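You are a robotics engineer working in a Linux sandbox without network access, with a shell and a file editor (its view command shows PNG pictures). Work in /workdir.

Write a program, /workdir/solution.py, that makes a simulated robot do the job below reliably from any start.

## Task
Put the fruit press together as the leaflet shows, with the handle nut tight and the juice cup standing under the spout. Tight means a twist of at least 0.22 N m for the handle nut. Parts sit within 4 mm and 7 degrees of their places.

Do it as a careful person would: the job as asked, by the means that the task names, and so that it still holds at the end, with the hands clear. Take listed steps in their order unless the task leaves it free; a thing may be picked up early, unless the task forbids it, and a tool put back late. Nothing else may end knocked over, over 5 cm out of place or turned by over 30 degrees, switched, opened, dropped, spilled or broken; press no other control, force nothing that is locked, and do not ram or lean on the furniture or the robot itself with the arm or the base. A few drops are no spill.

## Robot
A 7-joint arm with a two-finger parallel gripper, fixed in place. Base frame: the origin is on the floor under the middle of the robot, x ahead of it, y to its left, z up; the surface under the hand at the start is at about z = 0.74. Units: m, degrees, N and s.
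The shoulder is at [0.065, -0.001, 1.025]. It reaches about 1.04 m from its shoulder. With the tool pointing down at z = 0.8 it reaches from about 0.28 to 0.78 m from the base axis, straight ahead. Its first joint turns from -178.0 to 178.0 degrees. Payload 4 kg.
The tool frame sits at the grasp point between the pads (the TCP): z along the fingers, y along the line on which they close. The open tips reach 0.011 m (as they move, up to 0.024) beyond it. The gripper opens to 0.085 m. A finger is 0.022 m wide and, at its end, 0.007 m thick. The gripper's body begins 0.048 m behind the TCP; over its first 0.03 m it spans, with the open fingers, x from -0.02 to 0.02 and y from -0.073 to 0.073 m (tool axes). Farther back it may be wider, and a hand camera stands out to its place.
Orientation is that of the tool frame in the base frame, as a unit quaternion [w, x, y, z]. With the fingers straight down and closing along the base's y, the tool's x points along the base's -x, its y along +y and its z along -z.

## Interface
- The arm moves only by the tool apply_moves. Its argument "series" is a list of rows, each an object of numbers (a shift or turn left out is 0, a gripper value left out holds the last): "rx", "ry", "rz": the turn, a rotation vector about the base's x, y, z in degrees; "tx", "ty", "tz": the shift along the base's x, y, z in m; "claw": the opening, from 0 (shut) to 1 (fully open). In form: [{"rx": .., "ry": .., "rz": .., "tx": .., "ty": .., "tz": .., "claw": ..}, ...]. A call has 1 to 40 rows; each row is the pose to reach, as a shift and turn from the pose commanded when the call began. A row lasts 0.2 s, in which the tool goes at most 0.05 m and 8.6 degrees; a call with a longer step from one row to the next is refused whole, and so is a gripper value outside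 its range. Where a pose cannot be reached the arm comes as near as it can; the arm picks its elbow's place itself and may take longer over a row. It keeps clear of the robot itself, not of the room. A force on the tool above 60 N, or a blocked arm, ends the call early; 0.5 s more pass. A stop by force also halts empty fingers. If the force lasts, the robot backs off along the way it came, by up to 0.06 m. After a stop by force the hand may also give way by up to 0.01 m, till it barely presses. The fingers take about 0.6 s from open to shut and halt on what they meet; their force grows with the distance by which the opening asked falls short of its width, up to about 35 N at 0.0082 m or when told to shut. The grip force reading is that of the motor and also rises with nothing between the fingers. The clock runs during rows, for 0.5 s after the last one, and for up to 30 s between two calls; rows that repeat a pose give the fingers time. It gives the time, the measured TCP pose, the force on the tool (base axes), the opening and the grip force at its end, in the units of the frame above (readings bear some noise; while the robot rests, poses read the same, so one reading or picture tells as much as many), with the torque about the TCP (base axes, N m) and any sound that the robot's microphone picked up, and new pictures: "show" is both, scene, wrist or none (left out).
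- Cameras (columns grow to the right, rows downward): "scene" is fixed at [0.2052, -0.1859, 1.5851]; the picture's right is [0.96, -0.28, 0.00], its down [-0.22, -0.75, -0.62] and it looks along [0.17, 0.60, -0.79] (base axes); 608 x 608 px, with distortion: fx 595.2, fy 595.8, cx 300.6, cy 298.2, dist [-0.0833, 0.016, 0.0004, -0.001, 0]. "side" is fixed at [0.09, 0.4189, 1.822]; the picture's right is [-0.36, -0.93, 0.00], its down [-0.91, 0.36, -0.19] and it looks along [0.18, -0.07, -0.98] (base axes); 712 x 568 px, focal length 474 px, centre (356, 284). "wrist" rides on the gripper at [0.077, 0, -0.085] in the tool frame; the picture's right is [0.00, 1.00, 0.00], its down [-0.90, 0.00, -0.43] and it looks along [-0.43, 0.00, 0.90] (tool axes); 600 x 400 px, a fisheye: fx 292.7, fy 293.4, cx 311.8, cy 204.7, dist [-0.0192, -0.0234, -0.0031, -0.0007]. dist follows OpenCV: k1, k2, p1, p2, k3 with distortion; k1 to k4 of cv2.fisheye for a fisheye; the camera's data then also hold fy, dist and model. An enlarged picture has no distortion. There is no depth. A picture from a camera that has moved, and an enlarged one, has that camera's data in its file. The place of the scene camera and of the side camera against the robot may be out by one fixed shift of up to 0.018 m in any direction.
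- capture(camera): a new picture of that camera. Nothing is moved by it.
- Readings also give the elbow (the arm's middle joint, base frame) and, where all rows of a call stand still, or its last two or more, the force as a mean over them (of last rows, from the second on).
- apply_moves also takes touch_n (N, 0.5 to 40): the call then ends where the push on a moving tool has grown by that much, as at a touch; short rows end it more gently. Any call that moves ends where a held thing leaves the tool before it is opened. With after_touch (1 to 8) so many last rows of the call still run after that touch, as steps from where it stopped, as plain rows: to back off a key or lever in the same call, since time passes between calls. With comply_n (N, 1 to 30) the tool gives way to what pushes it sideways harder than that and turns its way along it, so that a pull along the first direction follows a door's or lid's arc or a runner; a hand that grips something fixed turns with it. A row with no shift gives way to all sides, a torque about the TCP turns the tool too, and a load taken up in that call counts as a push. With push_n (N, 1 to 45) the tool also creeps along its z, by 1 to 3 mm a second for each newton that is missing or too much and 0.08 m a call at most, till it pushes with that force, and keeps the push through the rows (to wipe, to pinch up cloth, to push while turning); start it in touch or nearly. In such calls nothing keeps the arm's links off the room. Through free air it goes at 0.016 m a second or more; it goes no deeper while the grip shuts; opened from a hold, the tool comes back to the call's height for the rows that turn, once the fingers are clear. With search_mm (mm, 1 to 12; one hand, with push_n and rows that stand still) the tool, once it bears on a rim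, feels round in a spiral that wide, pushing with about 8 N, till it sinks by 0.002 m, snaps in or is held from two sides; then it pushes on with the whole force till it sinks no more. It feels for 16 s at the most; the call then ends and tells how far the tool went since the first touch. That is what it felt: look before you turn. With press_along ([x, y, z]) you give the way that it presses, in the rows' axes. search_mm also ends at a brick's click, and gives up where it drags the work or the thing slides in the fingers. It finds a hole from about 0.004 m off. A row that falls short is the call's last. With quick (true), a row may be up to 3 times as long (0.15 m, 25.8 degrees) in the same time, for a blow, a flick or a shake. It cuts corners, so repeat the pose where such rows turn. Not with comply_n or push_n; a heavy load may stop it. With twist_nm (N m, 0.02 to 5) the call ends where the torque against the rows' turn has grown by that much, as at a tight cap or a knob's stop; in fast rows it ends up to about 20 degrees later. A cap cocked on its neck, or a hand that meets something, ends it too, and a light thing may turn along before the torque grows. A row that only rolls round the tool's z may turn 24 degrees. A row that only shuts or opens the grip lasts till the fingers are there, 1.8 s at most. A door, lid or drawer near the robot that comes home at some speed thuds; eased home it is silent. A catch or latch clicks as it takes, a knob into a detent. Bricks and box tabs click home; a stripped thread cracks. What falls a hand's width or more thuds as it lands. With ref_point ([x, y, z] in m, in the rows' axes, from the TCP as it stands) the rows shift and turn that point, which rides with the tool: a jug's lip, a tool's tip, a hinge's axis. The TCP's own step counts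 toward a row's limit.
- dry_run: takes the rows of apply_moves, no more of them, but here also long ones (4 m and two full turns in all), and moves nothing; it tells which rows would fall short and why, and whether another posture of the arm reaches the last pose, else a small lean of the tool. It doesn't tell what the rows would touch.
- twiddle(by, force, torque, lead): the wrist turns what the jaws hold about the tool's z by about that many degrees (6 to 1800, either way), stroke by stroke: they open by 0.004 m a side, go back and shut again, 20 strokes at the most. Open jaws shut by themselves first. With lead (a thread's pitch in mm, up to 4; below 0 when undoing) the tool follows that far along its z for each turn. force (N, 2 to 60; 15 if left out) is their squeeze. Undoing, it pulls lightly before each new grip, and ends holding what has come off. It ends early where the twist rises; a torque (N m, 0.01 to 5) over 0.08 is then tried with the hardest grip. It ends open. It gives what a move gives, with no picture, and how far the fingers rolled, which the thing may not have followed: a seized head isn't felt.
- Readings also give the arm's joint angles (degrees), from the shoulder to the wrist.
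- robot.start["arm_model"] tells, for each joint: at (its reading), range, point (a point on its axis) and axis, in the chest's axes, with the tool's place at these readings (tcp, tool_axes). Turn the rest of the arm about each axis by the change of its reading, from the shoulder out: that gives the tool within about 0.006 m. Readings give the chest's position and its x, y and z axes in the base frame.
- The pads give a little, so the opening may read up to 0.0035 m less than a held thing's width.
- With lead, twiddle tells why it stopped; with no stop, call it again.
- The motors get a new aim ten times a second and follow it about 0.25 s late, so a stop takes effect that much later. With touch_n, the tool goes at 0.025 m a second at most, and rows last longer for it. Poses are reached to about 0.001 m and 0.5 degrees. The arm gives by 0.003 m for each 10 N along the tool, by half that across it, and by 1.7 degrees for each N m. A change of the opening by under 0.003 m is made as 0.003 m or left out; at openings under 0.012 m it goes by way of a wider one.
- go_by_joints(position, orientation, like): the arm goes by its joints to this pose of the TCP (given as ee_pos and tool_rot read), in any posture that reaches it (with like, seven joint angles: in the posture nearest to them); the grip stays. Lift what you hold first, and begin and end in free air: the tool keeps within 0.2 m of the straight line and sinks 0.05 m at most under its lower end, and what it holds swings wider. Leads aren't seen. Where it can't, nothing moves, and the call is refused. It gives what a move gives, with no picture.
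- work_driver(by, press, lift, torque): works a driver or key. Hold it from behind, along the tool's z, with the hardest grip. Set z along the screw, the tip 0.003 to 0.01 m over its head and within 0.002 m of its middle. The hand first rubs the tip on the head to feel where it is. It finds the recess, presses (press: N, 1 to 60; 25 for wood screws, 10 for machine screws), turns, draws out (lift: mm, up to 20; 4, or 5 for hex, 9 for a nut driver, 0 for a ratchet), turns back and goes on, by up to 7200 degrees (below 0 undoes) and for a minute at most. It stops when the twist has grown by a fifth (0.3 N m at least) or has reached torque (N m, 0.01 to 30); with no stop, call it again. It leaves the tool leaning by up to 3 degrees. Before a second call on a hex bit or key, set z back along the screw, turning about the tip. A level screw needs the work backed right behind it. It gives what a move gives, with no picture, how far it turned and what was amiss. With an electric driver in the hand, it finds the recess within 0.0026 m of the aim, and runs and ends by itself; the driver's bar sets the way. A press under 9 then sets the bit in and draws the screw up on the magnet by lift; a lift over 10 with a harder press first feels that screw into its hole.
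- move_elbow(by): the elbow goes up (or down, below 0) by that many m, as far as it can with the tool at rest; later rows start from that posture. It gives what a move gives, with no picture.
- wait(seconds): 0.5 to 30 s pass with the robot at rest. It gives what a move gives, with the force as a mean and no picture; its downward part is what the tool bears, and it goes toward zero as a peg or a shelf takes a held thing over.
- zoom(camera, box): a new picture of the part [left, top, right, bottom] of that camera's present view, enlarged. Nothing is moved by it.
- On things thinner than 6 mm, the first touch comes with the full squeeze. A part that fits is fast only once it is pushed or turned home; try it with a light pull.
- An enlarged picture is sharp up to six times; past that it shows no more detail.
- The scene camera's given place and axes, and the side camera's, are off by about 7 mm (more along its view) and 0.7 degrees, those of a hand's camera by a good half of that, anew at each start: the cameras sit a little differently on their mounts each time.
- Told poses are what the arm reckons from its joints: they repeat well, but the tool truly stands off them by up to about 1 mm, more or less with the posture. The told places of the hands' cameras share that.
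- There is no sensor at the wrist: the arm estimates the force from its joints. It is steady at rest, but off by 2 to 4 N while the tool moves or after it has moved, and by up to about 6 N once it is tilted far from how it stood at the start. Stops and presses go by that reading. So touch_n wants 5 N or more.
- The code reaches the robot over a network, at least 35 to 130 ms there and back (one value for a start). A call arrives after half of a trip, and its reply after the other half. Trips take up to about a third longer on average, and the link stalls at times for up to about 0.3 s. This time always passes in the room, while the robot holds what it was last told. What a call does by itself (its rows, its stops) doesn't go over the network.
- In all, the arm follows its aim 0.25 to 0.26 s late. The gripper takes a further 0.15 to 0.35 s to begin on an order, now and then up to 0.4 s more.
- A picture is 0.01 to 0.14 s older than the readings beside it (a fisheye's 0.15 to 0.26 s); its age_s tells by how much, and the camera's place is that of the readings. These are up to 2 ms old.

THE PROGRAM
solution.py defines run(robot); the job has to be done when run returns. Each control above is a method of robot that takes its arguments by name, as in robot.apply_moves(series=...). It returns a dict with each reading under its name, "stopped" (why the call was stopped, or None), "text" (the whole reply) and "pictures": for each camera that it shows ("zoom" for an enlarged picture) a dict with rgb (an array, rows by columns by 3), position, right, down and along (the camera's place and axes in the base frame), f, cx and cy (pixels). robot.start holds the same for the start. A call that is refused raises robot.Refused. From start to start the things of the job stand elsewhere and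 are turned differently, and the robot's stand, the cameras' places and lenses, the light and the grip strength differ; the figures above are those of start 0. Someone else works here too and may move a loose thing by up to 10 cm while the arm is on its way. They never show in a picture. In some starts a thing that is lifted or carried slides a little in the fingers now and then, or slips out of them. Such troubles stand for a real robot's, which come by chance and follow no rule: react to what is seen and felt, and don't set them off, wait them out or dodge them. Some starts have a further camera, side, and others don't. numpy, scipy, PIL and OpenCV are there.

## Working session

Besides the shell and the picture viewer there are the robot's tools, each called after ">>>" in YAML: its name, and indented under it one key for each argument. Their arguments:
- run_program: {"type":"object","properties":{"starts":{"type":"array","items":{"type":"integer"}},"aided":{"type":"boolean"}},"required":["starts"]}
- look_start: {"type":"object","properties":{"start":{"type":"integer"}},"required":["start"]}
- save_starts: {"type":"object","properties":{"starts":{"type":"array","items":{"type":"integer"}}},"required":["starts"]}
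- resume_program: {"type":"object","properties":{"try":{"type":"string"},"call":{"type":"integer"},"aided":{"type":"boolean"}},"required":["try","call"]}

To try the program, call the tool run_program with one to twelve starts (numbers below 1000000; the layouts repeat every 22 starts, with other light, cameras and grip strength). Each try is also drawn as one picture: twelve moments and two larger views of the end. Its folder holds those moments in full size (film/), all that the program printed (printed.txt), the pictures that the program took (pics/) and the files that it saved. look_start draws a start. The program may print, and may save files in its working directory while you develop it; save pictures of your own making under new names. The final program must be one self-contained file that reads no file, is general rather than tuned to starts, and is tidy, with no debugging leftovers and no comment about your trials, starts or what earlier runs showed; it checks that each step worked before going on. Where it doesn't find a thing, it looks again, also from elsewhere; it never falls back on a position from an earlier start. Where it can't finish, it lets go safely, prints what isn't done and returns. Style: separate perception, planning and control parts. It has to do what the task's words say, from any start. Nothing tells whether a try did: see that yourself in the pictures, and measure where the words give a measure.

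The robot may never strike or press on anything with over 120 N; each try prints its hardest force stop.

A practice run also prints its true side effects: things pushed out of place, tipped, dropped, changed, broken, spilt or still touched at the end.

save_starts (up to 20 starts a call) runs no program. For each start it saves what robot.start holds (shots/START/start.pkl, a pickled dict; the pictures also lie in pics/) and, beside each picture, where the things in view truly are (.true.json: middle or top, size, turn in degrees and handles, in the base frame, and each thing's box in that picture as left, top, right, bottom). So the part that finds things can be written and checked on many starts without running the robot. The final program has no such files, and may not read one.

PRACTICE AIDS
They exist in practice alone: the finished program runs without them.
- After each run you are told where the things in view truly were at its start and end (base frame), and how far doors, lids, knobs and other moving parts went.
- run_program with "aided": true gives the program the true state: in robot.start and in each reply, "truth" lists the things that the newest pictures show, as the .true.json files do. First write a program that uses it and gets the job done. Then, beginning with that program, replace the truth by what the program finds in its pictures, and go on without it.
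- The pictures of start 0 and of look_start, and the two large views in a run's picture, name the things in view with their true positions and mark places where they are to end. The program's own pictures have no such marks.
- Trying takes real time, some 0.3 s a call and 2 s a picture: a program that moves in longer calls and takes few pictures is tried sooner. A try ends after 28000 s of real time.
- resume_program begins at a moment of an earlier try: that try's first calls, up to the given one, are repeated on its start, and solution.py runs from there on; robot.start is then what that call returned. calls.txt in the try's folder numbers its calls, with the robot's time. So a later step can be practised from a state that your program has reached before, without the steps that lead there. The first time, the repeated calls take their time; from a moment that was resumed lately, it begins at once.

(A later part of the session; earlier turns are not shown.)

```bash
cd /workdir; ls; wc -l src/*.py; cat build.sh; cat src/a_geometry.py src/b_models.py
```

```text
__pycache__
build.sh
pics
runs
shots
solution.py
src
start0
work
  243 src/a_geometry.py
  155 src/b_models.py
  294 src/c_vision.py
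  179 src/d_find.py
   83 src/e_reach.py
  201 src/f_plan.py
   80 src/g_arm.py
  409 src/h_task.py
  101 src/z_debug.py
 1745 total
#!/bin/bash
# build.sh [final | resume-state-file]
cd /workdir
if [ "$1" = final ]; then cat src/[a-y]_*.py > solution.py
else cat src/[a-z]_*.py > solution.py
  [ -n "$1" ] && sed -i "s#^RESUME = None#RESUME = '$1'#" solution.py
fi
python3 -m py_compile solution.py && wc -l solution.py
"""Assemble the fruit press with one arm and a parallel gripper.

The file has five parts: geometry, models of the parts and of the hand, perception,
planning, and control. Lengths are in metres and angles in degrees; poses are 4 x 4
matrices in the robot's base frame unless their name says otherwise.
"""
from dataclasses import dataclass, field, replace
from functools import cached_property, lru_cache
from itertools import product

import cv2
import numpy as np
from scipy.spatial import ConvexHull
from scipy.spatial.transform import Rotation

MM = 0.001
UP = np.array([0.0, 0.0, 1.0])


# ======================================================================================
# Geometry
# ======================================================================================

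def frame(rotation, position):
    pose = np.eye(4)
    pose[:3, :3], pose[:3, 3] = rotation, position
    return pose


def shift(x=0.0, y=0.0, z=0.0):
    return frame(np.eye(3), (x, y, z))


def turn(axis, degrees):
    vector = np.radians(degrees) * np.eye(3)["xyz".index(axis)]
    return frame(cv2.Rodrigues(vector)[0], 0.0)


def inverse(pose):
    return frame(pose[:3, :3].T, -pose[:3, :3].T @ pose[:3, 3])


def moved(pose, points):
    return points @ pose[:3, :3].T + pose[:3, 3]


def raised(pose, height):
    return shift(z=height) @ pose


def nudged(pose, change, pivot=np.zeros(3)):
    """The pose shifted and turned (radians) along its own axes, about a point of its own."""
    rotation = cv2.Rodrigues(np.asarray(change[3:], float))[0]
    return pose @ frame(rotation, change[:3] + pivot - rotation @ pivot)


def unit(vectors):
    return vectors / (np.linalg.norm(vectors, axis=-1, keepdims=True) + 1e-12)


def wrapped(degrees, period=360.0):
    return (degrees + period / 2) % period - period / 2


def bearing(vector):
    return np.degrees(np.arctan2(vector[1], vector[0]))


def compass(degrees):
    return np.array([np.cos(np.radians(degrees)), np.sin(np.radians(degrees)), 0.0])


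def angle_between(a, b):
    return np.degrees(np.arccos(np.clip(unit(a) @ unit(b), -1.0, 1.0)))


def rotation_between(a, b):
    """Rotation vector in degrees, along the base's axes, that turns pose a into pose b."""
    return Rotation.from_matrix(b[:3, :3] @ a[:3, :3].T).as_rotvec(degrees=True)


def distance(a, b):
    return np.linalg.norm(a[:3, 3] - b[:3, 3])


def blend(a, b, share):
    rotation = cv2.Rodrigues(np.radians(rotation_between(a, b)) * share)[0]
    return frame(rotation @ a[:3, :3], a[:3, 3] + share * (b[:3, 3] - a[:3, 3]))


def pointing_down(azimuth, lean):
    """Tool pose with the camera side toward the azimuth and the tips leaning that way."""
    return turn("z", azimuth) @ turn("x", 180.0) @ turn("y", lean)


def tilt_to(direction):
    """The smallest turn that takes straight down into the direction."""
    axis = unit(np.cross(-UP, direction))
    return frame(cv2.Rodrigues(axis * np.radians(angle_between(-UP, direction)))[0], 0.0)


def heading(tool):
    """The azimuth of the tool's camera side once its lean is taken out."""
    return bearing((inverse(tilt_to(tool[:3, 2])) @ tool)[:3, 0])


def levelled(pose, height):
    """The pose set upright at the given height."""
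    return shift(*pose[:2, 3], height) @ turn("z", bearing(pose[:3, 0]))


def tilt(pose):
    return angle_between(pose[:3, 2], UP)


def steps(low, high, spacing):
    return np.linspace(low, high, max(int(np.ceil((high - low) / spacing)), 1) + 1)


def straight(start, goal, stride=35 * MM, swing=7.0):
    """Poses in even steps along the straight way from start (left out) to goal."""
    count = int(max(distance(start, goal) / stride, np.linalg.norm(rotation_between(start, goal)) / swing)) + 1
    return [blend(start, goal, (index + 1) / count) for index in range(count)]


def slab_crossing(start, way, half):
    """Interval of t in which start + t * way lies within +-half."""
    way = np.where(np.abs(way) < 1e-9, 1e-9, way)
    a, b = (-half - start) / way, (half - start) / way
    return np.minimum(a, b), np.maximum(a, b)


def circle_crossing(start, way, radius):
    """Interval of t in which start + t * way lies within the radius round the z axis."""
    a = (way[:, :2] ** 2).sum(1) + 1e-12
    b = (start[:, :2] * way[:, :2]).sum(1) / a
    root = np.sqrt(np.maximum(b * b - ((start[:, :2] ** 2).sum(1) - radius ** 2) / a, 0.0))
    return -b - root, -b + root


@dataclass
class Box:
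    pose: np.ndarray
    half: np.ndarray

    def at(self, pose):
        return Box(pose @ self.pose, self.half)

    def cuts(self, points, eye, margin):
        start = moved(inverse(self.pose), points)
        way = moved(inverse(self.pose), eye) - start
        enter, leave = slab_crossing(start, way, self.half + margin)
        return np.minimum(leave.min(1), 1.0) > np.maximum(enter.max(1), 0.0)

    @cached_property
    def corners(self):
        return self.surface(np.inf)

    def surface(self, spacing):
        grid = np.stack(np.meshgrid(*[steps(-h, h, spacing) for h in self.half]), -1).reshape(-1, 3)
        return moved(self.pose, grid[(np.abs(grid) > self.half - 1e-9).any(1)])


@dataclass
class Tube:
    pose: np.ndarray
    inner: float
    outer: float
    half: float

    def at(self, pose):
        return Tube(pose @ self.pose, self.inner, self.outer, self.half)

    def cuts(self, points, eye, margin):
        start = moved(inverse(self.pose), points)
        way = moved(inverse(self.pose), eye) - start
        low, high = slab_crossing(start[:, 2], way[:, 2], self.half + margin)
        enter, leave = circle_crossing(start, way, self.outer + margin)
        enter = np.maximum(np.maximum(enter, low), 0.0)
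        leave = np.minimum(np.minimum(leave, high), 1.0)
        hole_in, hole_out = circle_crossing(start, way, max(self.inner - margin, 0.0))
        return (leave > enter) & ((enter < hole_in) | (leave > hole_out))

    def surface(self, spacing):
        rims = {(r, z) for r in steps(self.inner, self.outer, spacing) for z in (-self.half, self.half)}
        rims |= {(r, z) for r in (self.inner, self.outer) for z in steps(-self.half, self.half, spacing)}
        points = []
        for radius, z in sorted(rims):
            angles = steps(0.0, 2 * np.pi, spacing / max(radius, spacing))[1:]
            points.append(np.c_[radius * np.cos(angles), radius * np.sin(angles), np.full(len(angles), z)])
        return moved(self.pose, np.vstack(points))


def box(x, y, z):
    """A box from its ranges in mm."""
    ranges = np.array([x, y, z], float) * MM
    return Box(shift(*ranges.mean(1)), np.abs(ranges[:, 1] - ranges[:, 0]) / 2)


def tube(inner, outer, low, high, x=0.0, y=0.0):
    """An upright tube from its measures in mm."""
    return Tube(shift(x * MM, y * MM, (low + high) / 2 * MM), inner * MM, outer * MM, (high - low) / 2 * MM)


def rim(radius, z, count, x=0.0, y=0.0):
    """Points (columns 0-2) and tangents (columns 3-5) of a level circle given in mm."""
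    angles = np.linspace(0.0, 2 * np.pi, count, endpoint=False)
    cos, sin = np.cos(angles), np.sin(angles)
    return np.c_[(x + radius * cos) * MM, (y + radius * sin) * MM, np.full(count, z * MM), -sin, cos, 0 * cos]


def line(start, end, count):
    """Points and tangents of a straight edge given in mm."""
    start, end = np.array(start, float) * MM, np.array(end, float) * MM
    shares = (np.arange(count)[:, None] + 0.7) / (count + 0.4)
    return np.c_[start + shares * (end - start), np.tile(unit(end - start), (count, 1))]


def rectangle(x, y, z, along_x, along_y):
    return np.vstack([line((x[0], side, z), (x[1], side, z), along_x) for side in y]
                     + [line((side, y[0], z), (side, y[1], z), along_y) for side in x])


def moved_edges(pose, edges):
    return np.c_[moved(pose, edges[:, :3]), edges[:, 3:] @ pose[:3, :3].T]


def rod_outline(start, end, radius, count, eye):
    """The two edges of a round rod (in mm) as seen from the eye."""
    axis = line(start, end, count)
    toward = eye - axis[:, :3]
    toward -= (toward * axis[:, 3:]).sum(1, keepdims=True) * axis[:, 3:]
    sine = np.minimum(radius * MM / (np.linalg.norm(toward, axis=1, keepdims=True) + 1e-9), 1.0)
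    ahead, aside = unit(toward) * sine, np.cross(axis[:, 3:], unit(toward)) * np.sqrt(1 - sine ** 2)
    return np.vstack([np.c_[axis[:, :3] + radius * MM * (ahead + side * aside), axis[:, 3:]] for side in (1, -1)])


def ball_outline(centre, radius, count, eye):
    centre = np.array(centre, float) * MM
    toward = unit(eye - centre)
    aside = unit(np.cross(toward, np.eye(3)[np.argmin(np.abs(toward))]))
    return moved_edges(frame(np.c_[aside, np.cross(toward, aside), toward], centre), rim(radius, 0.0, count))


# ======================================================================================
# Models of the parts (in mm, the origin under each part's middle) and of the hand
# ======================================================================================

@dataclass(eq=False)
class Shape:
    name: str
    height: float
    radius: float                               # of the room that its body takes on the table
    solids: list                                # what hides edges and what the hand must miss
    edges: list                                 # sharp edges
    rods: list = field(default_factory=list)    # round rods and balls, whose outline depends on the view
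    balls: list = field(default_factory=list)
    period: float = 0.0                         # turn after which it looks the same; 0 if it is round
    tint: str = ""                              # the colour of its top, where that tells it apart

    @cached_property
    def pivot(self):
        return self.edges[0][:, :3].mean(0)

    @cached_property
    def cloud(self):
        return np.vstack([solid.surface(4 * MM) for solid in self.solids])

    @cached_property
    def hull(self):
        return self.cloud[ConvexHull(self.cloud).vertices]

    def outline(self, eye):
        return np.vstack(self.edges + [rod_outline(*rod, eye) for rod in self.rods]
                         + [ball_outline(*ball, eye) for ball in self.balls])


PAN_FLOOR, BOARD_TOP, SPINDLE_TOP, PIN_TOP = 72 * MM, 14 * MM, 198 * MM, 92.5 * MM
CUP_MARK = np.array([0.0, -132 * MM, BOARD_TOP])
SLOT_RADIUS, SLOT_COUNT = 52 * MM, 10
MAT_THICKNESS = 8 * MM
HOOP_SKIRT = 12 * MM        # how far the hoop reaches down over the staves
NUT_FREE_TOP = 8 * MM       # how far the nut's hub stands above its handle
THREAD_PITCH = 4 * MM

BASE = Shape(
    "press base", SPINDLE_TOP, 92 * MM,
    solids=[tube(88, 92, 72.3, 82.5), tube(0, 90, 70, 72), tube(0, 7, 72, 196), tube(0, 4, 72, 91, x=76),
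            tube(0, 4, 72, 91, x=-76), box((-4.5, 4.5), (-120, -92), (62, 78)),
            box((-100, 100), (-168, 100), (10, 14))],
    edges=[rim(92, 82.3, 100), rim(88, 82.5, 60), rim(92, 72.5, 60), rim(5, 198, 16), rim(7, 196, 16),
           rim(2.5, 92.6, 8, x=76), rim(2.5, 92.6, 8, x=-76), rim(4, 91, 12, x=76), rim(4, 91, 12, x=-76),
           rim(28, 14.2, 30, y=-132), rim(31, 14.2, 30, y=-132)],
    rods=[((0, 0, 110), (0, 0, 192), 7, 12), ((0, -95, 74), (0, -110, 72), 4.2, 6)],
    period=360.0)

RING = Shape(
    "socket ring", 16 * MM, 64 * MM,
    solids=[tube(43.5, 63.7, 0, 16), tube(4.9, 9.1, 0, 8, x=76), tube(4.9, 9.1, 0, 8, x=-76),
            box((63, 68), (-5, 5), (0, 8)), box((-68, -63), (-5, 5), (0, 8))],
    edges=[rim(63.7, 16, 70), rim(43.5, 16, 50)]
    + [rim(radius, 7.8, 16, x=x) for radius in (4.9, 9.1) for x in (76, -76)]
    + [moved_edges(turn("z", 36 * k), rectangle((46.5, 57.5), (-12.5, 12.5), 16, 4, 6)) for k in range(SLOT_COUNT)],
    period=180.0)

HOOP = Shape(
    "top hoop", 17 * MM, 63 * MM,
    solids=[tube(47.7, 62.7, 12, 17), tube(60, 62.7, 0, 12)],
    edges=[rim(62.7, 16.8, 100), rim(47.7, 16.8, 100), rim(62.7, 0.3, 50)])

DISC = Shape(
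    "drain disc", 24 * MM, 42 * MM,
    solids=[tube(8, 42, 0, 6), tube(8, 14, 6, 24)],
    edges=[rim(42, 5.9, 90), rim(14, 23.9, 40), rim(8, 23.9, 30)],
    tint="grey")

PLATE = Shape(
    "pressing plate", 28 * MM, 44 * MM,
    solids=[tube(8, 44.4, 0, 13), tube(8, 17, 13, 28)],
    edges=[rim(44.4, 13, 90), rim(8, 28, 36), rim(17, 28, 36), rim(44.4, 0.3, 50)],
    tint="warm")

STAVE = Shape(
    "stave", 75 * MM, 18 * MM,
    solids=[box((-12, 12), (-5, 5), (1.5, 73.5))],
    edges=[rectangle((-12, 12), (-5, 5), 73.5, 12, 6), rectangle((-10.5, 10.5), (-3.5, 3.5), 75, 8, 3),
           rectangle((-12, 12), (-5, 5), 1.5, 12, 8)]
    + [line((x, y, 2), (x, y, 73), 18) for x in (-12, 12) for y in (-5, 5)],
    period=180.0, tint="warm")

SPACER = Shape(
    "spacer block", 16 * MM, 23 * MM,
    solids=[tube(8, 23.5, 1, 14.8), tube(9.5, 23.5, 0, 16)],
    edges=[rim(23.5, 15.8, 80), rim(8, 14.6, 30), rim(9.5, 15.9, 24), rim(23.5, 0.3, 50), rim(8, 1.3, 20)],
    tint="warm")

WASHER = Shape(
    "washer", 8 * MM, 21 * MM,
    solids=[tube(8, 21, 0.5, 7.3)],
    edges=[rim(21, 7.4, 80), rim(8, 7, 30), rim(21, 0.6, 50), rim(8, 1, 20)],
    tint="warm")

NUT = Shape(
    "handle nut", 27 * MM, 20 * MM,
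    solids=[tube(0, 15.2, 0, 26.3), box((-40, 40), (-2.8, 2.8), (11, 17)),
            box((42, 53), (-5.5, 5.5), (9, 19)), box((-53, -42), (-5.5, 5.5), (9, 19))],
    edges=[rim(15.2, 26.3, 50), rim(15.2, 0.5, 30)],
    rods=[((17, 0, 14), (38, 0, 14), 4.2, 10), ((-17, 0, 14), (-38, 0, 14), 4.2, 10),
          ((0, 0, 2), (0, 0, 25), 15.2, 6)],
    balls=[((47.2, 0, 14), 8.2, 28), ((-47.2, 0, 14), 8.2, 28)],
    period=180.0, tint="red")

CUP = Shape(
    "juice cup", 44 * MM, 26 * MM,
    solids=[tube(23, 26, 0, 43.6), tube(0, 23, 0, 3)],
    edges=[rim(26, 43.6, 80), rim(23, 43.6, 80), rim(26, 0.5, 40)],
    rods=[((0, 0, 3), (0, 0, 41), 26, 12)],
    tint="grey")

KIT = {RING: 1, DISC: 1, STAVE: SLOT_COUNT, HOOP: 1, PLATE: 1, SPACER: 3, WASHER: 1, NUT: 1, CUP: 1}
RACK = box((-28, 28), (-9, 9), (0, 16))                                 # the piece of the rack round one stave
LEAFLET = box((0, 4), (-210, 210), (0, 297)).at(turn("y", 30.0))        # leans back from its foot along x

OPEN_GAP = 85 * MM
PAD_HALF_WIDTH = 11 * MM
PALM_DEPTH = 48 * MM


def tip_reach(gap):
    """How far the finger tips stand beyond the TCP: the links swing forward as they close."""
    swing = 37 * MM - (OPEN_GAP - gap) / 2
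    return np.sqrt((57.5 * MM) ** 2 - swing ** 2) - 33 * MM


def link(start, end, half_width):
    """A finger link between two pivots given as (y, z) in mm."""
    start, end = np.array(start) * MM, np.array(end) * MM
    pose = shift(0.0, *(start + end) / 2) @ turn("x", bearing(end - start))
    return Box(pose, np.array([half_width * MM, np.linalg.norm(end - start) / 2 + 5 * MM, 6.5 * MM]))


@lru_cache(maxsize=None)
def hand_boxes(gap_mm):
    """The gripper, its camera and the wrist as boxes in the tool frame; the pads come first."""
    inner, tip = gap_mm / 2, tip_reach(gap_mm * MM) / MM
    closed = 1 - gap_mm * MM / OPEN_GAP
    knuckle, heel = (64 - 6 * closed ** 2, -90 + 25 * closed), (inner + 25.5, tip - 52)
    finger = [box((-11, 11), (inner, inner + 6.5), (tip - 37.5, tip)),
              box((-7.5, 7.5), (inner + 6.5, inner + 13), (tip - 40, tip - 6.5)),
              box((-14, 14), (inner + 1, inner + 27), (tip - 57, tip - 39)),
              link((12.7, -77), (inner + 7.5, tip - 45.5), 19.5), link(heel, knuckle, 14),
              link((31, -84), knuckle, 5)]
    body = [box((-15, 15), (-27, 27), (-66, -48)), box((-15, 15), (-42, 42), (-102, -66)),
            box((-38, 38), (-38, 38), (-165, -101)), box((-54, -30), (-14, 14), (-124, -83)),
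            box((38, 70), (-7, 7), (-127, -102)), box((35, 79), (-48, 48), (-172, -135)),
            box((-46, 46), (-46, 46), (-355, -165)), box((66, 100), (-14, 14), (-118, -83))]
    return [side for part in finger for side in (part, part.at(turn("z", 180.0)))] + body
```

```bash
cd /workdir; cat src/c_vision.py
```

```text
# ======================================================================================
# Perception: pictures, and fitting the models' edges to them
# ======================================================================================

def camera_pose(picture):
    axes = np.array([picture["right"], picture["down"], picture["along"]], float).T
    return frame(Rotation.from_matrix(axes).as_matrix(), picture["position"])


class View:
    """An undistorted picture with the pose of its camera and of the hand in front of it."""

    def __init__(self, picture, mount=np.eye(4), tool=None, gap=OPEN_GAP):
        self.told, self.mount, self.tool, self.gap = camera_pose(picture), mount, tool, gap
        self.focal, self.centre = picture["f"], np.array([picture["cx"], picture["cy"]], float)
        lab = cv2.cvtColor(np.asarray(picture["rgb"], np.float32) / 255, cv2.COLOR_RGB2Lab)
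        self.lab = cv2.GaussianBlur(lab, (0, 0), 0.9)
        self.size = np.array(lab.shape[1::-1])
        self._fields = {}

    @property
    def pose(self):
        return self.told @ self.mount

    @property
    def eye(self):
        return self.pose[:3, 3]

    @cached_property
    def hand(self):
        """The hand's boxes that can hide something from its own camera."""
        return [] if self.tool is None else [b.at(self.tool) for b in hand_boxes(round(self.gap / MM))[:-6]]

    def project(self, points, pose=None):
        local = moved(inverse(self.pose if pose is None else pose), points)
        return local[..., :2] / np.maximum(local[..., 2:], 1e-3) * self.focal + self.centre

    def contains(self, pixels, border=4):
        return ((pixels > border) & (pixels < self.size - 1 - border)).all(-1)

    def on_level(self, pixel, z):
        way = self.pose[:3, :3] @ np.r_[(pixel - self.centre) / self.focal, 1.0]
        return self.eye + way * (z - self.eye[2]) / way[2]

    def pixel_size(self, point):
        return moved(inverse(self.pose), point)[2] / self.focal

    def sample(self, image, pixels, method=cv2.INTER_LINEAR):
        pixels = np.asarray(pixels, np.float32)
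        return cv2.remap(image, pixels[..., 0], pixels[..., 1], method)

    def edge_normals(self, edges):
        pixels = self.project(edges[..., :3])
        along = unit(self.project(edges[..., :3] + 1e-4 * edges[..., 3:]) - pixels)
        return pixels, along[..., ::-1] * [-1.0, 1.0]

    @cached_property
    def _gradients(self):
        return [cv2.Sobel(self.lab, cv2.CV_32F, *order, ksize=3) / 8 for order in ((1, 0), (0, 1))]

    @cached_property
    def faint(self):
        """The contrast of an edge that stands just clear of the picture's grain."""
        dx, dy = self._gradients
        return max(3 * float(np.percentile(np.sqrt((dx ** 2 + dy ** 2).sum(2))[::3, ::3], 40)), 1.0)

    def edge_field(self, blur):
        """Thinned edges as cosine and sine of twice their direction, spread over blur pixels."""
        if not self._fields:
            dx, dy = self._gradients
            cos, sin = (dx * dx - dy * dy).sum(2), 2 * (dx * dy).sum(2)
            power = np.hypot(cos, sin) + 1e-9
            angle = np.arctan2(sin, cos) / 2
            grid = np.stack(np.meshgrid(*map(np.arange, self.size)), -1)
            across = np.stack([np.cos(angle), np.sin(angle)], -1)
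            ridge = (power >= self.sample(power, grid + across)) & (power > self.sample(power, grid - across))
            self._fields[0] = np.stack([cos, sin], -1) * (ridge / (power + (1.5 * self.faint) ** 2))[..., None]
        if blur not in self._fields:
            self._fields[blur] = cv2.GaussianBlur(self._fields[0], (0, 0), blur) * np.float32(2.2 * blur)
        return self._fields[blur]

    def find_edges(self, pixels, normals, reach):
        """For each pixel the offset along its normal to the likeliest edge, and that edge's weight."""
        offsets = np.arange(-reach - 1.5, reach + 1.6, 0.5)
        rays = pixels[:, None] + offsets[:, None] * normals[:, None]
        aside = (normals[:, ::-1] * [-1.0, 1.0])[:, None]
        colours = sum(self.sample(self.lab, rays + k * aside, cv2.INTER_CUBIC) for k in (-2, 0, 2)) / 3
        slope = np.linalg.norm(colours[:, 2:] - colours[:, :-2], axis=2)
        before, here, after = slope[:, :-2], slope[:, 1:-1], slope[:, 2:]
        weight = here ** 2 / (here ** 2 + self.faint ** 2) * ((here > before) & (here >= after))
        best = (weight * here ** 0.25 * np.exp(-(offsets[2:-2] / reach) ** 2)).argmax(1)
        pick = np.arange(len(pixels)), best
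        bend = np.minimum(before[pick] - 2 * here[pick] + after[pick], -1e-6)
        between = np.clip(0.5 * (before[pick] - after[pick]) / bend, -0.5, 0.5)
        return offsets[2:-2][best] + 0.5 * between, weight[pick]


@dataclass
class Fit:
    pose: np.ndarray
    support: float      # share of the edges in sight that the pictures bear out
    seen: float         # number of edge points in sight, for each picture


def spread(level=0.0, height=0.0, tilt=0.0, yaw=0.0):
    """Standard deviations of a pose along and about its own axes, from mm and degrees."""
    return np.r_[np.array([level, level, height]) * MM, np.radians([tilt, tilt, yaw])] + 1e-6


def visible_edges(shape, pose, view, blockers):
    """The shape's edge points, in its own frame, that the view can show."""
    eye = moved(inverse(pose), view.eye)
    edges = shape.outline(eye)
    edges = edges[view.contains(view.project(moved(pose, edges[:, :3])))]
    points = moved(pose, edges[:, :3])
    hidden = np.zeros(len(edges), bool)
    for solid in shape.solids:
        hidden |= solid.cuts(edges[:, :3], eye, -0.4 * MM)
    for solid in view.hand + list(blockers):
        hidden |= solid.cuts(points, view.eye, 0.8 * MM)
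    return edges[~hidden]


def agreement(view, edges, poses, blur):
    """How well the edges lie on the picture's, for each of many poses."""
    placed = np.einsum("hij,nkj->hnki", poses[:, :3, :3], edges.reshape(-1, 2, 3))
    placed[:, :, 0] += poses[:, None, :3, 3]
    pixels, normals = view.edge_normals(placed.reshape(len(poses), -1, 6))
    found = view.sample(view.edge_field(blur), pixels)
    x, y = normals[..., 0], normals[..., 1]
    return (found[..., 0] * (x * x - y * y) + found[..., 1] * 2 * x * y).sum(1)


def search(shape, guess, views, scatter, blockers, keep):
    """The few most promising poses round a guess, by a narrowing random search."""
    random = np.random.default_rng(0)
    sights = [(view, visible_edges(shape, guess, view, blockers)) for view in views]
    sights = [(view, edges[::len(edges) // 160 + 1]) for view, edges in sights if len(edges)]
    if not sights:
        return [guess]
    stride = max(scatter[:3].max(), MM) / min(view.pixel_size(moved(guess, shape.pivot)) for view in views)
    elite = np.zeros((1, 6))
    for scale in (1.0, 0.4, 0.15, 0.06):
        changes = elite[np.arange(900) % len(elite)]
        changes[len(elite):] += random.normal(size=(900 - len(elite), 6)) * scatter * scale
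        local = np.tile(np.eye(4), (len(changes), 1, 1))
        local[:, :3, :3] = Rotation.from_rotvec(changes[:, 3:]).as_matrix()
        local[:, :3, 3] = changes[:, :3] + shape.pivot - local[:, :3, :3] @ shape.pivot
        blur = 1.5 * 2 ** int(np.clip(round(np.log2(stride * scale / 4.5)), 0, 3))
        scores = sum(agreement(view, edges, guess @ local, blur) for view, edges in sights)
        order = list(np.argsort(-scores)[:200])
        chosen = []
        while order and len(chosen) < 24:
            chosen.append(order[0])
            apart = np.linalg.norm((changes[order] - changes[order[0]]) / scatter, axis=1)
            order = [index for index, gap in zip(order, apart) if gap > max(scale, 0.25)]
        elite = changes[chosen]
    return [nudged(guess, change, shape.pivot) for change in elite[:keep]]


def match(shape, pose, view, blockers, reach):
    """The visible edge points with the picture's edges next to them: points, pixels, normals, weights."""
    edges = visible_edges(shape, pose, view, blockers)
    if not len(edges):
        return edges[:, :3], np.zeros((0, 2)), np.zeros((0, 2)), np.zeros(0)
    pixels, normals = view.edge_normals(moved_edges(pose, edges))
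    offsets, weights = view.find_edges(pixels, normals, reach)
    return edges[:, :3], pixels + offsets[:, None] * normals, normals, weights


def misfit(view, matches, pose, camera=None):
    points, pixels, normals, _ = matches
    return ((view.project(moved(pose, points), camera) - pixels) * normals).sum(1)


def settle(residuals, weights, start, scatter, tolerance):
    """Robust least squares, with a prior that keeps the unknowns near zero."""
    values = start.copy()
    # Points on one edge err together, so all of them count as a few dozen measurements.
    trust = 40.0 / max(weights.sum(), 40.0) / 0.35 ** 2
    errors = residuals(values)
    slopes = np.array([(residuals(values + step) - errors) / 1e-5 for step in 1e-5 * np.eye(len(values))]).T
    for _ in range(5):
        left = errors + slopes @ (values - start)
        weighted = slopes.T * (trust * weights / (1 + (left / tolerance) ** 2) ** 2)
        values -= np.linalg.solve(weighted @ slopes + np.diag(scatter ** -2.0), weighted @ left + values / scatter ** 2)
    return values


def assess(shape, pose, views, blockers=()):
    borne, seen = 0.0, 0
    for view in views:
        matches = match(shape, pose, view, blockers, 2.0)
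        allowed = max(1.0, 0.3 * MM / view.pixel_size(moved(pose, shape.pivot)))
        borne += (matches[3] * np.exp(-(misfit(view, matches, pose) / allowed) ** 2)).sum()
        seen += len(matches[0])
    return Fit(pose, borne / max(seen, 25), seen / len(views))


def polish(shape, start, guess, views, scatter, blockers):
    """Pull the edges from the start pose onto those of the pictures; the guess is the prior."""
    local = inverse(guess) @ start
    change = np.r_[moved(local, shape.pivot) - shape.pivot, Rotation.from_matrix(local[:3, :3]).as_rotvec()]
    for reach in (5.0, 3.0, 2.0):
        found = [match(shape, nudged(guess, change, shape.pivot), view, blockers, reach) for view in views]

        def residuals(values):
            pose = nudged(guess, values, shape.pivot)
            return np.concatenate([misfit(view, matches, pose) for view, matches in zip(views, found)])

        change = settle(residuals, np.concatenate([m[3] for m in found]), change, scatter, 0.6 * reach)
    return assess(shape, nudged(guess, change, shape.pivot), views, blockers)


def locate(shape, guess, views, scatter, blockers=(), tries=3):
    """The pose near the guess at which the shape's edges fit the pictures best."""
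    if not shape.period:
        scatter = np.r_[scatter[:5], 1e-6]
    starts = search(shape, guess, views, scatter, blockers, tries)
    return max((polish(shape, start, guess, views, scatter, blockers) for start in starts),
               key=lambda fit: fit.support)


def best_yaw(shape, pose, view, count=1):
    """The pose turned about its axis to where the shape agrees best with the picture."""
    edges = shape.outline(moved(inverse(pose), view.eye))
    poses = np.array([pose @ turn("z", yaw) for yaw in np.arange(0.0, shape.period, 1.5)])
    scores = agreement(view, edges, poses, 1.5)
    peaks = np.flatnonzero((scores >= np.roll(scores, 1)) & (scores >= np.roll(scores, -1)))
    return list(poses[peaks[np.argsort(-scores[peaks])[:count]]])


def calibrate(views, poses):
    """The wrist camera's true seat and the base's pose, from the base as each view alone shows it."""
    guess, values = poses[0], np.zeros(12)
    scatter = np.r_[spread(20, 20, 0.15, 5), spread(6, 6, 0.6, 0.6)]
    mounts = [view.mount for view in views]
    for reach in (2.0, 3.0, 2.0, 2.0):
        found = [match(BASE, pose, view, (), reach) for view, pose in zip(views, poses)]

        def residuals(trial):
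            pose, mount = nudged(guess, trial[:6]), nudged(np.eye(4), trial[6:])
            return np.concatenate([misfit(view, m, pose, view.told @ mount) for view, m in zip(views, found)])

        for tolerance in (30.0, 5.0, 1.5):
            values = settle(residuals, np.concatenate([m[3] for m in found]), values, scatter, tolerance)
        poses = [nudged(guess, values[:6])] * len(views)
        for view in views:
            view.mount = nudged(np.eye(4), values[6:])
    mount, support = views[0].mount, min(assess(BASE, poses[0], [view]).support for view in views)
    for view, before in zip(views, mounts):
        view.mount = before
    return mount, Fit(poses[0], support, 0.0)


class TopView:
    """A picture redrawn as seen from straight above, for sliding a part's outline across it."""
    CELL, MARGIN = 1.25 * MM, 80

    def __init__(self, view, level):
        self.view = view
        self.middle = view.on_level(view.size / 2, level)
        self.count = int(min(view.size[0] * view.pixel_size(self.middle), 0.6) * 0.7 / self.CELL)
        line_of_cells = np.arange(-self.count - self.MARGIN, self.count + self.MARGIN + 1) * self.CELL
        self.grid = np.stack(np.meshgrid(line_of_cells, line_of_cells), -1) + self.middle[:2]
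        self._layers = {}

    def layer(self, z):
        if z not in self._layers:
            pixels = self.view.project(np.dstack([self.grid, np.full(self.grid.shape[:2], z)]))
            self._layers[z] = cv2.split(self.view.sample(self.view.edge_field(2.0), pixels))
        return self._layers[z]

    def scores(self, edges):
        """Mean agreement of the edges (x and y from the part's middle, z as it is) at every cell."""
        _, normals = self.view.edge_normals(edges + np.r_[self.middle[:2], 0, 0, 0, 0])
        side = 2 * self.count + 1
        total = np.zeros((side, side), np.float32)
        for point, (x, y) in zip(edges, normals):
            column, row = np.round(point[:2] / self.CELL).astype(int) + self.MARGIN
            for layer, factor in zip(self.layer(round(point[2], 3)), (x * x - y * y, 2 * x * y)):
                total = cv2.scaleAdd(layer[row:row + side, column:column + side], factor, total)
        return total / len(edges)

    def spot(self, edges, poses, count):
        """The best places for the edges when they lie in one of the given poses, shifted sideways."""
        stack = np.array([self.scores(moved_edges(pose, edges)) for pose in poses])
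        best = stack.max(0)
        rows, columns = np.nonzero((best >= cv2.dilate(best, np.ones((13, 13)))) & (best > 0.12))
        order = np.argsort(-best[rows, columns])[:count]
        return [(best[r, c], shift(*self.grid[r + self.MARGIN, c + self.MARGIN]) @ poses[stack[:, r, c].argmax()])
                for r, c in zip(rows[order], columns[order])]
```

```bash
cd /workdir; cat src/d_find.py
```

```text
# ======================================================================================
# Perception: finding things, and keeping track of them
# ======================================================================================

TABLE_GUESS = 0.74
CONVINCING = 0.45       # support above which a fit near an expected pose is believed

TINTS = {
    "": lambda light, a, b: True,
    "red": lambda light, a, b: (a > 16) & (a > 0.9 * b) & (b > 0),
    "warm": lambda light, a, b: (a > -0.08 * light) & (a < 0.8 * b) & (b > 4),
    "grey": lambda light, a, b: (np.abs(a) < 7) & (b < 11),
    "pale": lambda light, a, b: (light > 35) & (a > -0.09 * light) & (b < 0.12 * light),
}


def tinted(tint, lab):
    return TINTS[tint](*np.moveaxis(lab, -1, 0))


@dataclass(eq=False)
class Item:
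    shape: Shape
    pose: np.ndarray
    quality: float = 1.0
    missed: list = field(default_factory=list)      # tool poses from which gripping it has failed

    @property
    def centre(self):
        return moved(self.pose, UP * self.shape.height / 2)

    @property
    def hull(self):
        return moved(self.pose, self.shape.hull)

    @property
    def solids(self):
        return [solid.at(self.pose) for solid in self.shape.solids]

    def overlaps(self, other):
        return np.linalg.norm(self.centre - other.centre) < 0.8 * (self.shape.radius + other.shape.radius)


def red_pan(view, table):
    """Roughly where the press's red pan stands, or None if the view shows no such patch."""
    count, _, stats, middles = cv2.connectedComponentsWithStats(tinted("red", view.lab).astype(np.uint8))
    if count < 2:
        return None
    largest = stats[1:, cv2.CC_STAT_AREA].argmax() + 1
    point = view.on_level(middles[largest], table + PAN_FLOOR)
    return point if stats[largest, cv2.CC_STAT_AREA] * view.pixel_size(point) ** 2 > (60 * MM) ** 2 else None


def spot_base(view, table, mounted=()):
    """The best fit of the press base anywhere in the view; mounted are the solids on it, in its frame."""
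    rims = np.vstack(BASE.edges[:2])[::2]
    guesses = [guess for _, pose in TopView(view, table + PAN_FLOOR).spot(rims, [shift(z=table)], 1)
               for guess in best_yaw(BASE, pose, view, 4)]
    fits = [locate(BASE, guess, [view], spread(3, 6, 0.3, 2), [solid.at(guess) for solid in mounted], tries=1)
            for guess in guesses]
    return max(fits, key=lambda fit: fit.support, default=Fit(np.eye(4), 0.0, 0.0))


def top_outline(shape, pose):
    """Some of the edges that show from straight above."""
    eye = moved(inverse(pose), pose[:3, 3] + UP)
    edges = shape.outline(eye)
    points = moved(pose, edges[:, :3])
    shown = ~np.any([solid.cuts(edges[:, :3], eye, -0.4 * MM) for solid in shape.solids], axis=0)
    edges = edges[shown & (np.abs(edges[:, 3:] @ pose[2, :3]) < 0.5) & (points[:, 2] > pose[2, 3] + 3 * MM)]
    return edges[::len(edges) // 80 + 1]


def judge(shape, fit, view, level):
    """How credible a fit is: by its edges, by how much of it shows, by its colour and by its height."""
    pixels = view.project(moved(fit.pose, shape.pivot + 0.85 * (shape.edges[0][::3, :3] - shape.pivot)))
    colour = np.median(view.sample(view.lab, pixels[None])[0], axis=0)
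    shown = min(fit.seen / (0.55 * len(shape.outline(UP))), 1.0)
    afloat = abs(moved(fit.pose, shape.hull)[:, 2].min() - level)
    return fit.support * shown * (1.0 if tinted(shape.tint, colour) else 0.6) * (1.0 if afloat < 14 * MM else 0.6)


def detect(view, shapes, level, blockers=()):
    """The parts of the given shapes that the view shows standing at about that level."""
    top, candidates, found = TopView(view, level + 0.02), [], []
    for shape in shapes:
        upright = shift(z=level)
        if shape is RING:
            edges, poses = np.vstack(shape.edges[:2])[::2], [upright]
        else:
            edges = top_outline(shape, upright)
            poses = [upright @ turn("z", yaw) for yaw in np.arange(0.0, shape.period or 1.0, 9.0)]
        candidates += [(score, Item(shape, pose)) for score, pose in top.spot(edges, poses, 2 * KIT[shape] + 1)]
    for score, item in sorted(candidates, key=lambda pair: -pair[0]):
        shape = item.shape
        if score < 0.3 or any(item.overlaps(other) and other.quality > 0.78 for other in found):
            continue
        guess = best_yaw(shape, item.pose, view)[0] if shape is RING else item.pose
        scatter = spread(2, 2, 0.5, 5) if shape is STAVE else spread(2, 4, 5, 5)
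        fit = locate(shape, guess, [view], scatter, blockers, tries=1)
        found.append(Item(shape, fit.pose, judge(shape, fit, view, level)))
    return [item for item in found if item.quality > 0.55]


def find_leaflet(views, guess):
    """The leaflet's solid, placed where it covers the most pale pixels; None if it isn't in the views."""
    across, along = np.meshgrid(np.linspace(-1.15, 1.15, 16), np.linspace(-1.2, 1.0, 14))
    points = moved(LEAFLET.pose, np.c_[0 * across.ravel(), across.ravel(), along.ravel()] * LEAFLET.half)
    signs = np.where(np.maximum(np.abs(across), np.abs(along)).ravel() <= 1.0, 1.0, -1.0)
    masks = [cv2.blur(np.where(tinted("pale", view.lab), 1.0, -1.0).astype(np.float32), (15, 15)) for view in views]
    random, best, score = np.random.default_rng(0), guess, 0.0
    for scale in (1.0, 0.4, 0.15, 0.05):
        trials = [nudged(best, change) for change in random.normal(size=(400, 6)) * spread(100, 0, 0, 15) * scale]
        placed = np.array([moved(pose, points) for pose in trials])
        scores = sum(view.sample(mask, view.project(placed).clip(-9, 9999)) @ signs for view, mask in zip(views, masks))
        if scores.max() > score:
            best, score = trials[scores.argmax()], scores.max()
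    return LEAFLET.at(best) if score > 0.2 * len(points) else None


class World:
    """What the robot believes about the table."""

    def __init__(self, base_pose):
        self.table = base_pose[2, 3]
        self.base = Item(BASE, levelled(base_pose, self.table))
        self.mounted, self.loose = [], []
        self.fixtures = []      # solids that are no parts: the leaflet and the rack
        self.vacated = []       # parts as they lay before they were picked up

    def anchor(self, shape):
        return next(item for item in [self.base] + self.mounted if item.shape is shape)

    def move_press(self, anchor, pose):
        """One part of the press has been seen at this pose; the rest goes with it."""
        change = pose @ inverse(anchor.pose)
        for item in [self.base] + self.mounted:
            item.pose = change @ item.pose

    def level_press(self):
        self.move_press(self.base, levelled(self.base.pose, self.table))

    def wanted(self, shape):
        return KIT[shape] - sum(item.shape is shape for item in self.mounted)

    def lacking(self):
        return [shape for shape in KIT if sum(item.shape is shape for item in self.loose) < self.wanted(shape)]

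    def merge(self, found):
        """Take in sightings. Where they clash, or there are too many of a kind, the more credible stay."""
        candidates, self.loose = self.loose + found, []
        for item in sorted(candidates, key=lambda item: -item.quality):
            taken = any(item.overlaps(other) for other in self.loose) or any(
                np.linalg.norm(item.centre - other.centre) < 12 * MM for other in self.mounted)
            if not taken and item.shape in self.lacking():
                self.loose.append(item)

    def lose(self, item):
        """The part isn't where it was, so older sightings count for less than new ones."""
        self.loose = [other for other in self.loose if other is not item]
        for other in self.loose:
            other.quality = min(other.quality, 0.55)

    def others(self, point, radius, without):
        items = [self.base] + self.mounted + self.loose
        return [item for item in items if item is not without
                and np.linalg.norm((item.centre - point)[:2]) < radius + 2 * item.shape.radius]

    def blockers(self, point, without=None):
        """The solids that may hide something at the point from a camera above."""
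        return [solid for item in self.others(point, 0.1, without) for solid in item.solids]

    def cloud(self, point, without=None):
        """Points on everything that a hand working at the point might hit."""
        points = [moved(item.pose, item.shape.cloud) for item in self.others(point, 0.3, without)]
        points = np.vstack(points + [solid.surface(6 * MM) for solid in self.fixtures] + [np.zeros((0, 3))])
        return points[np.linalg.norm(points - point, axis=1) < 0.38]
```

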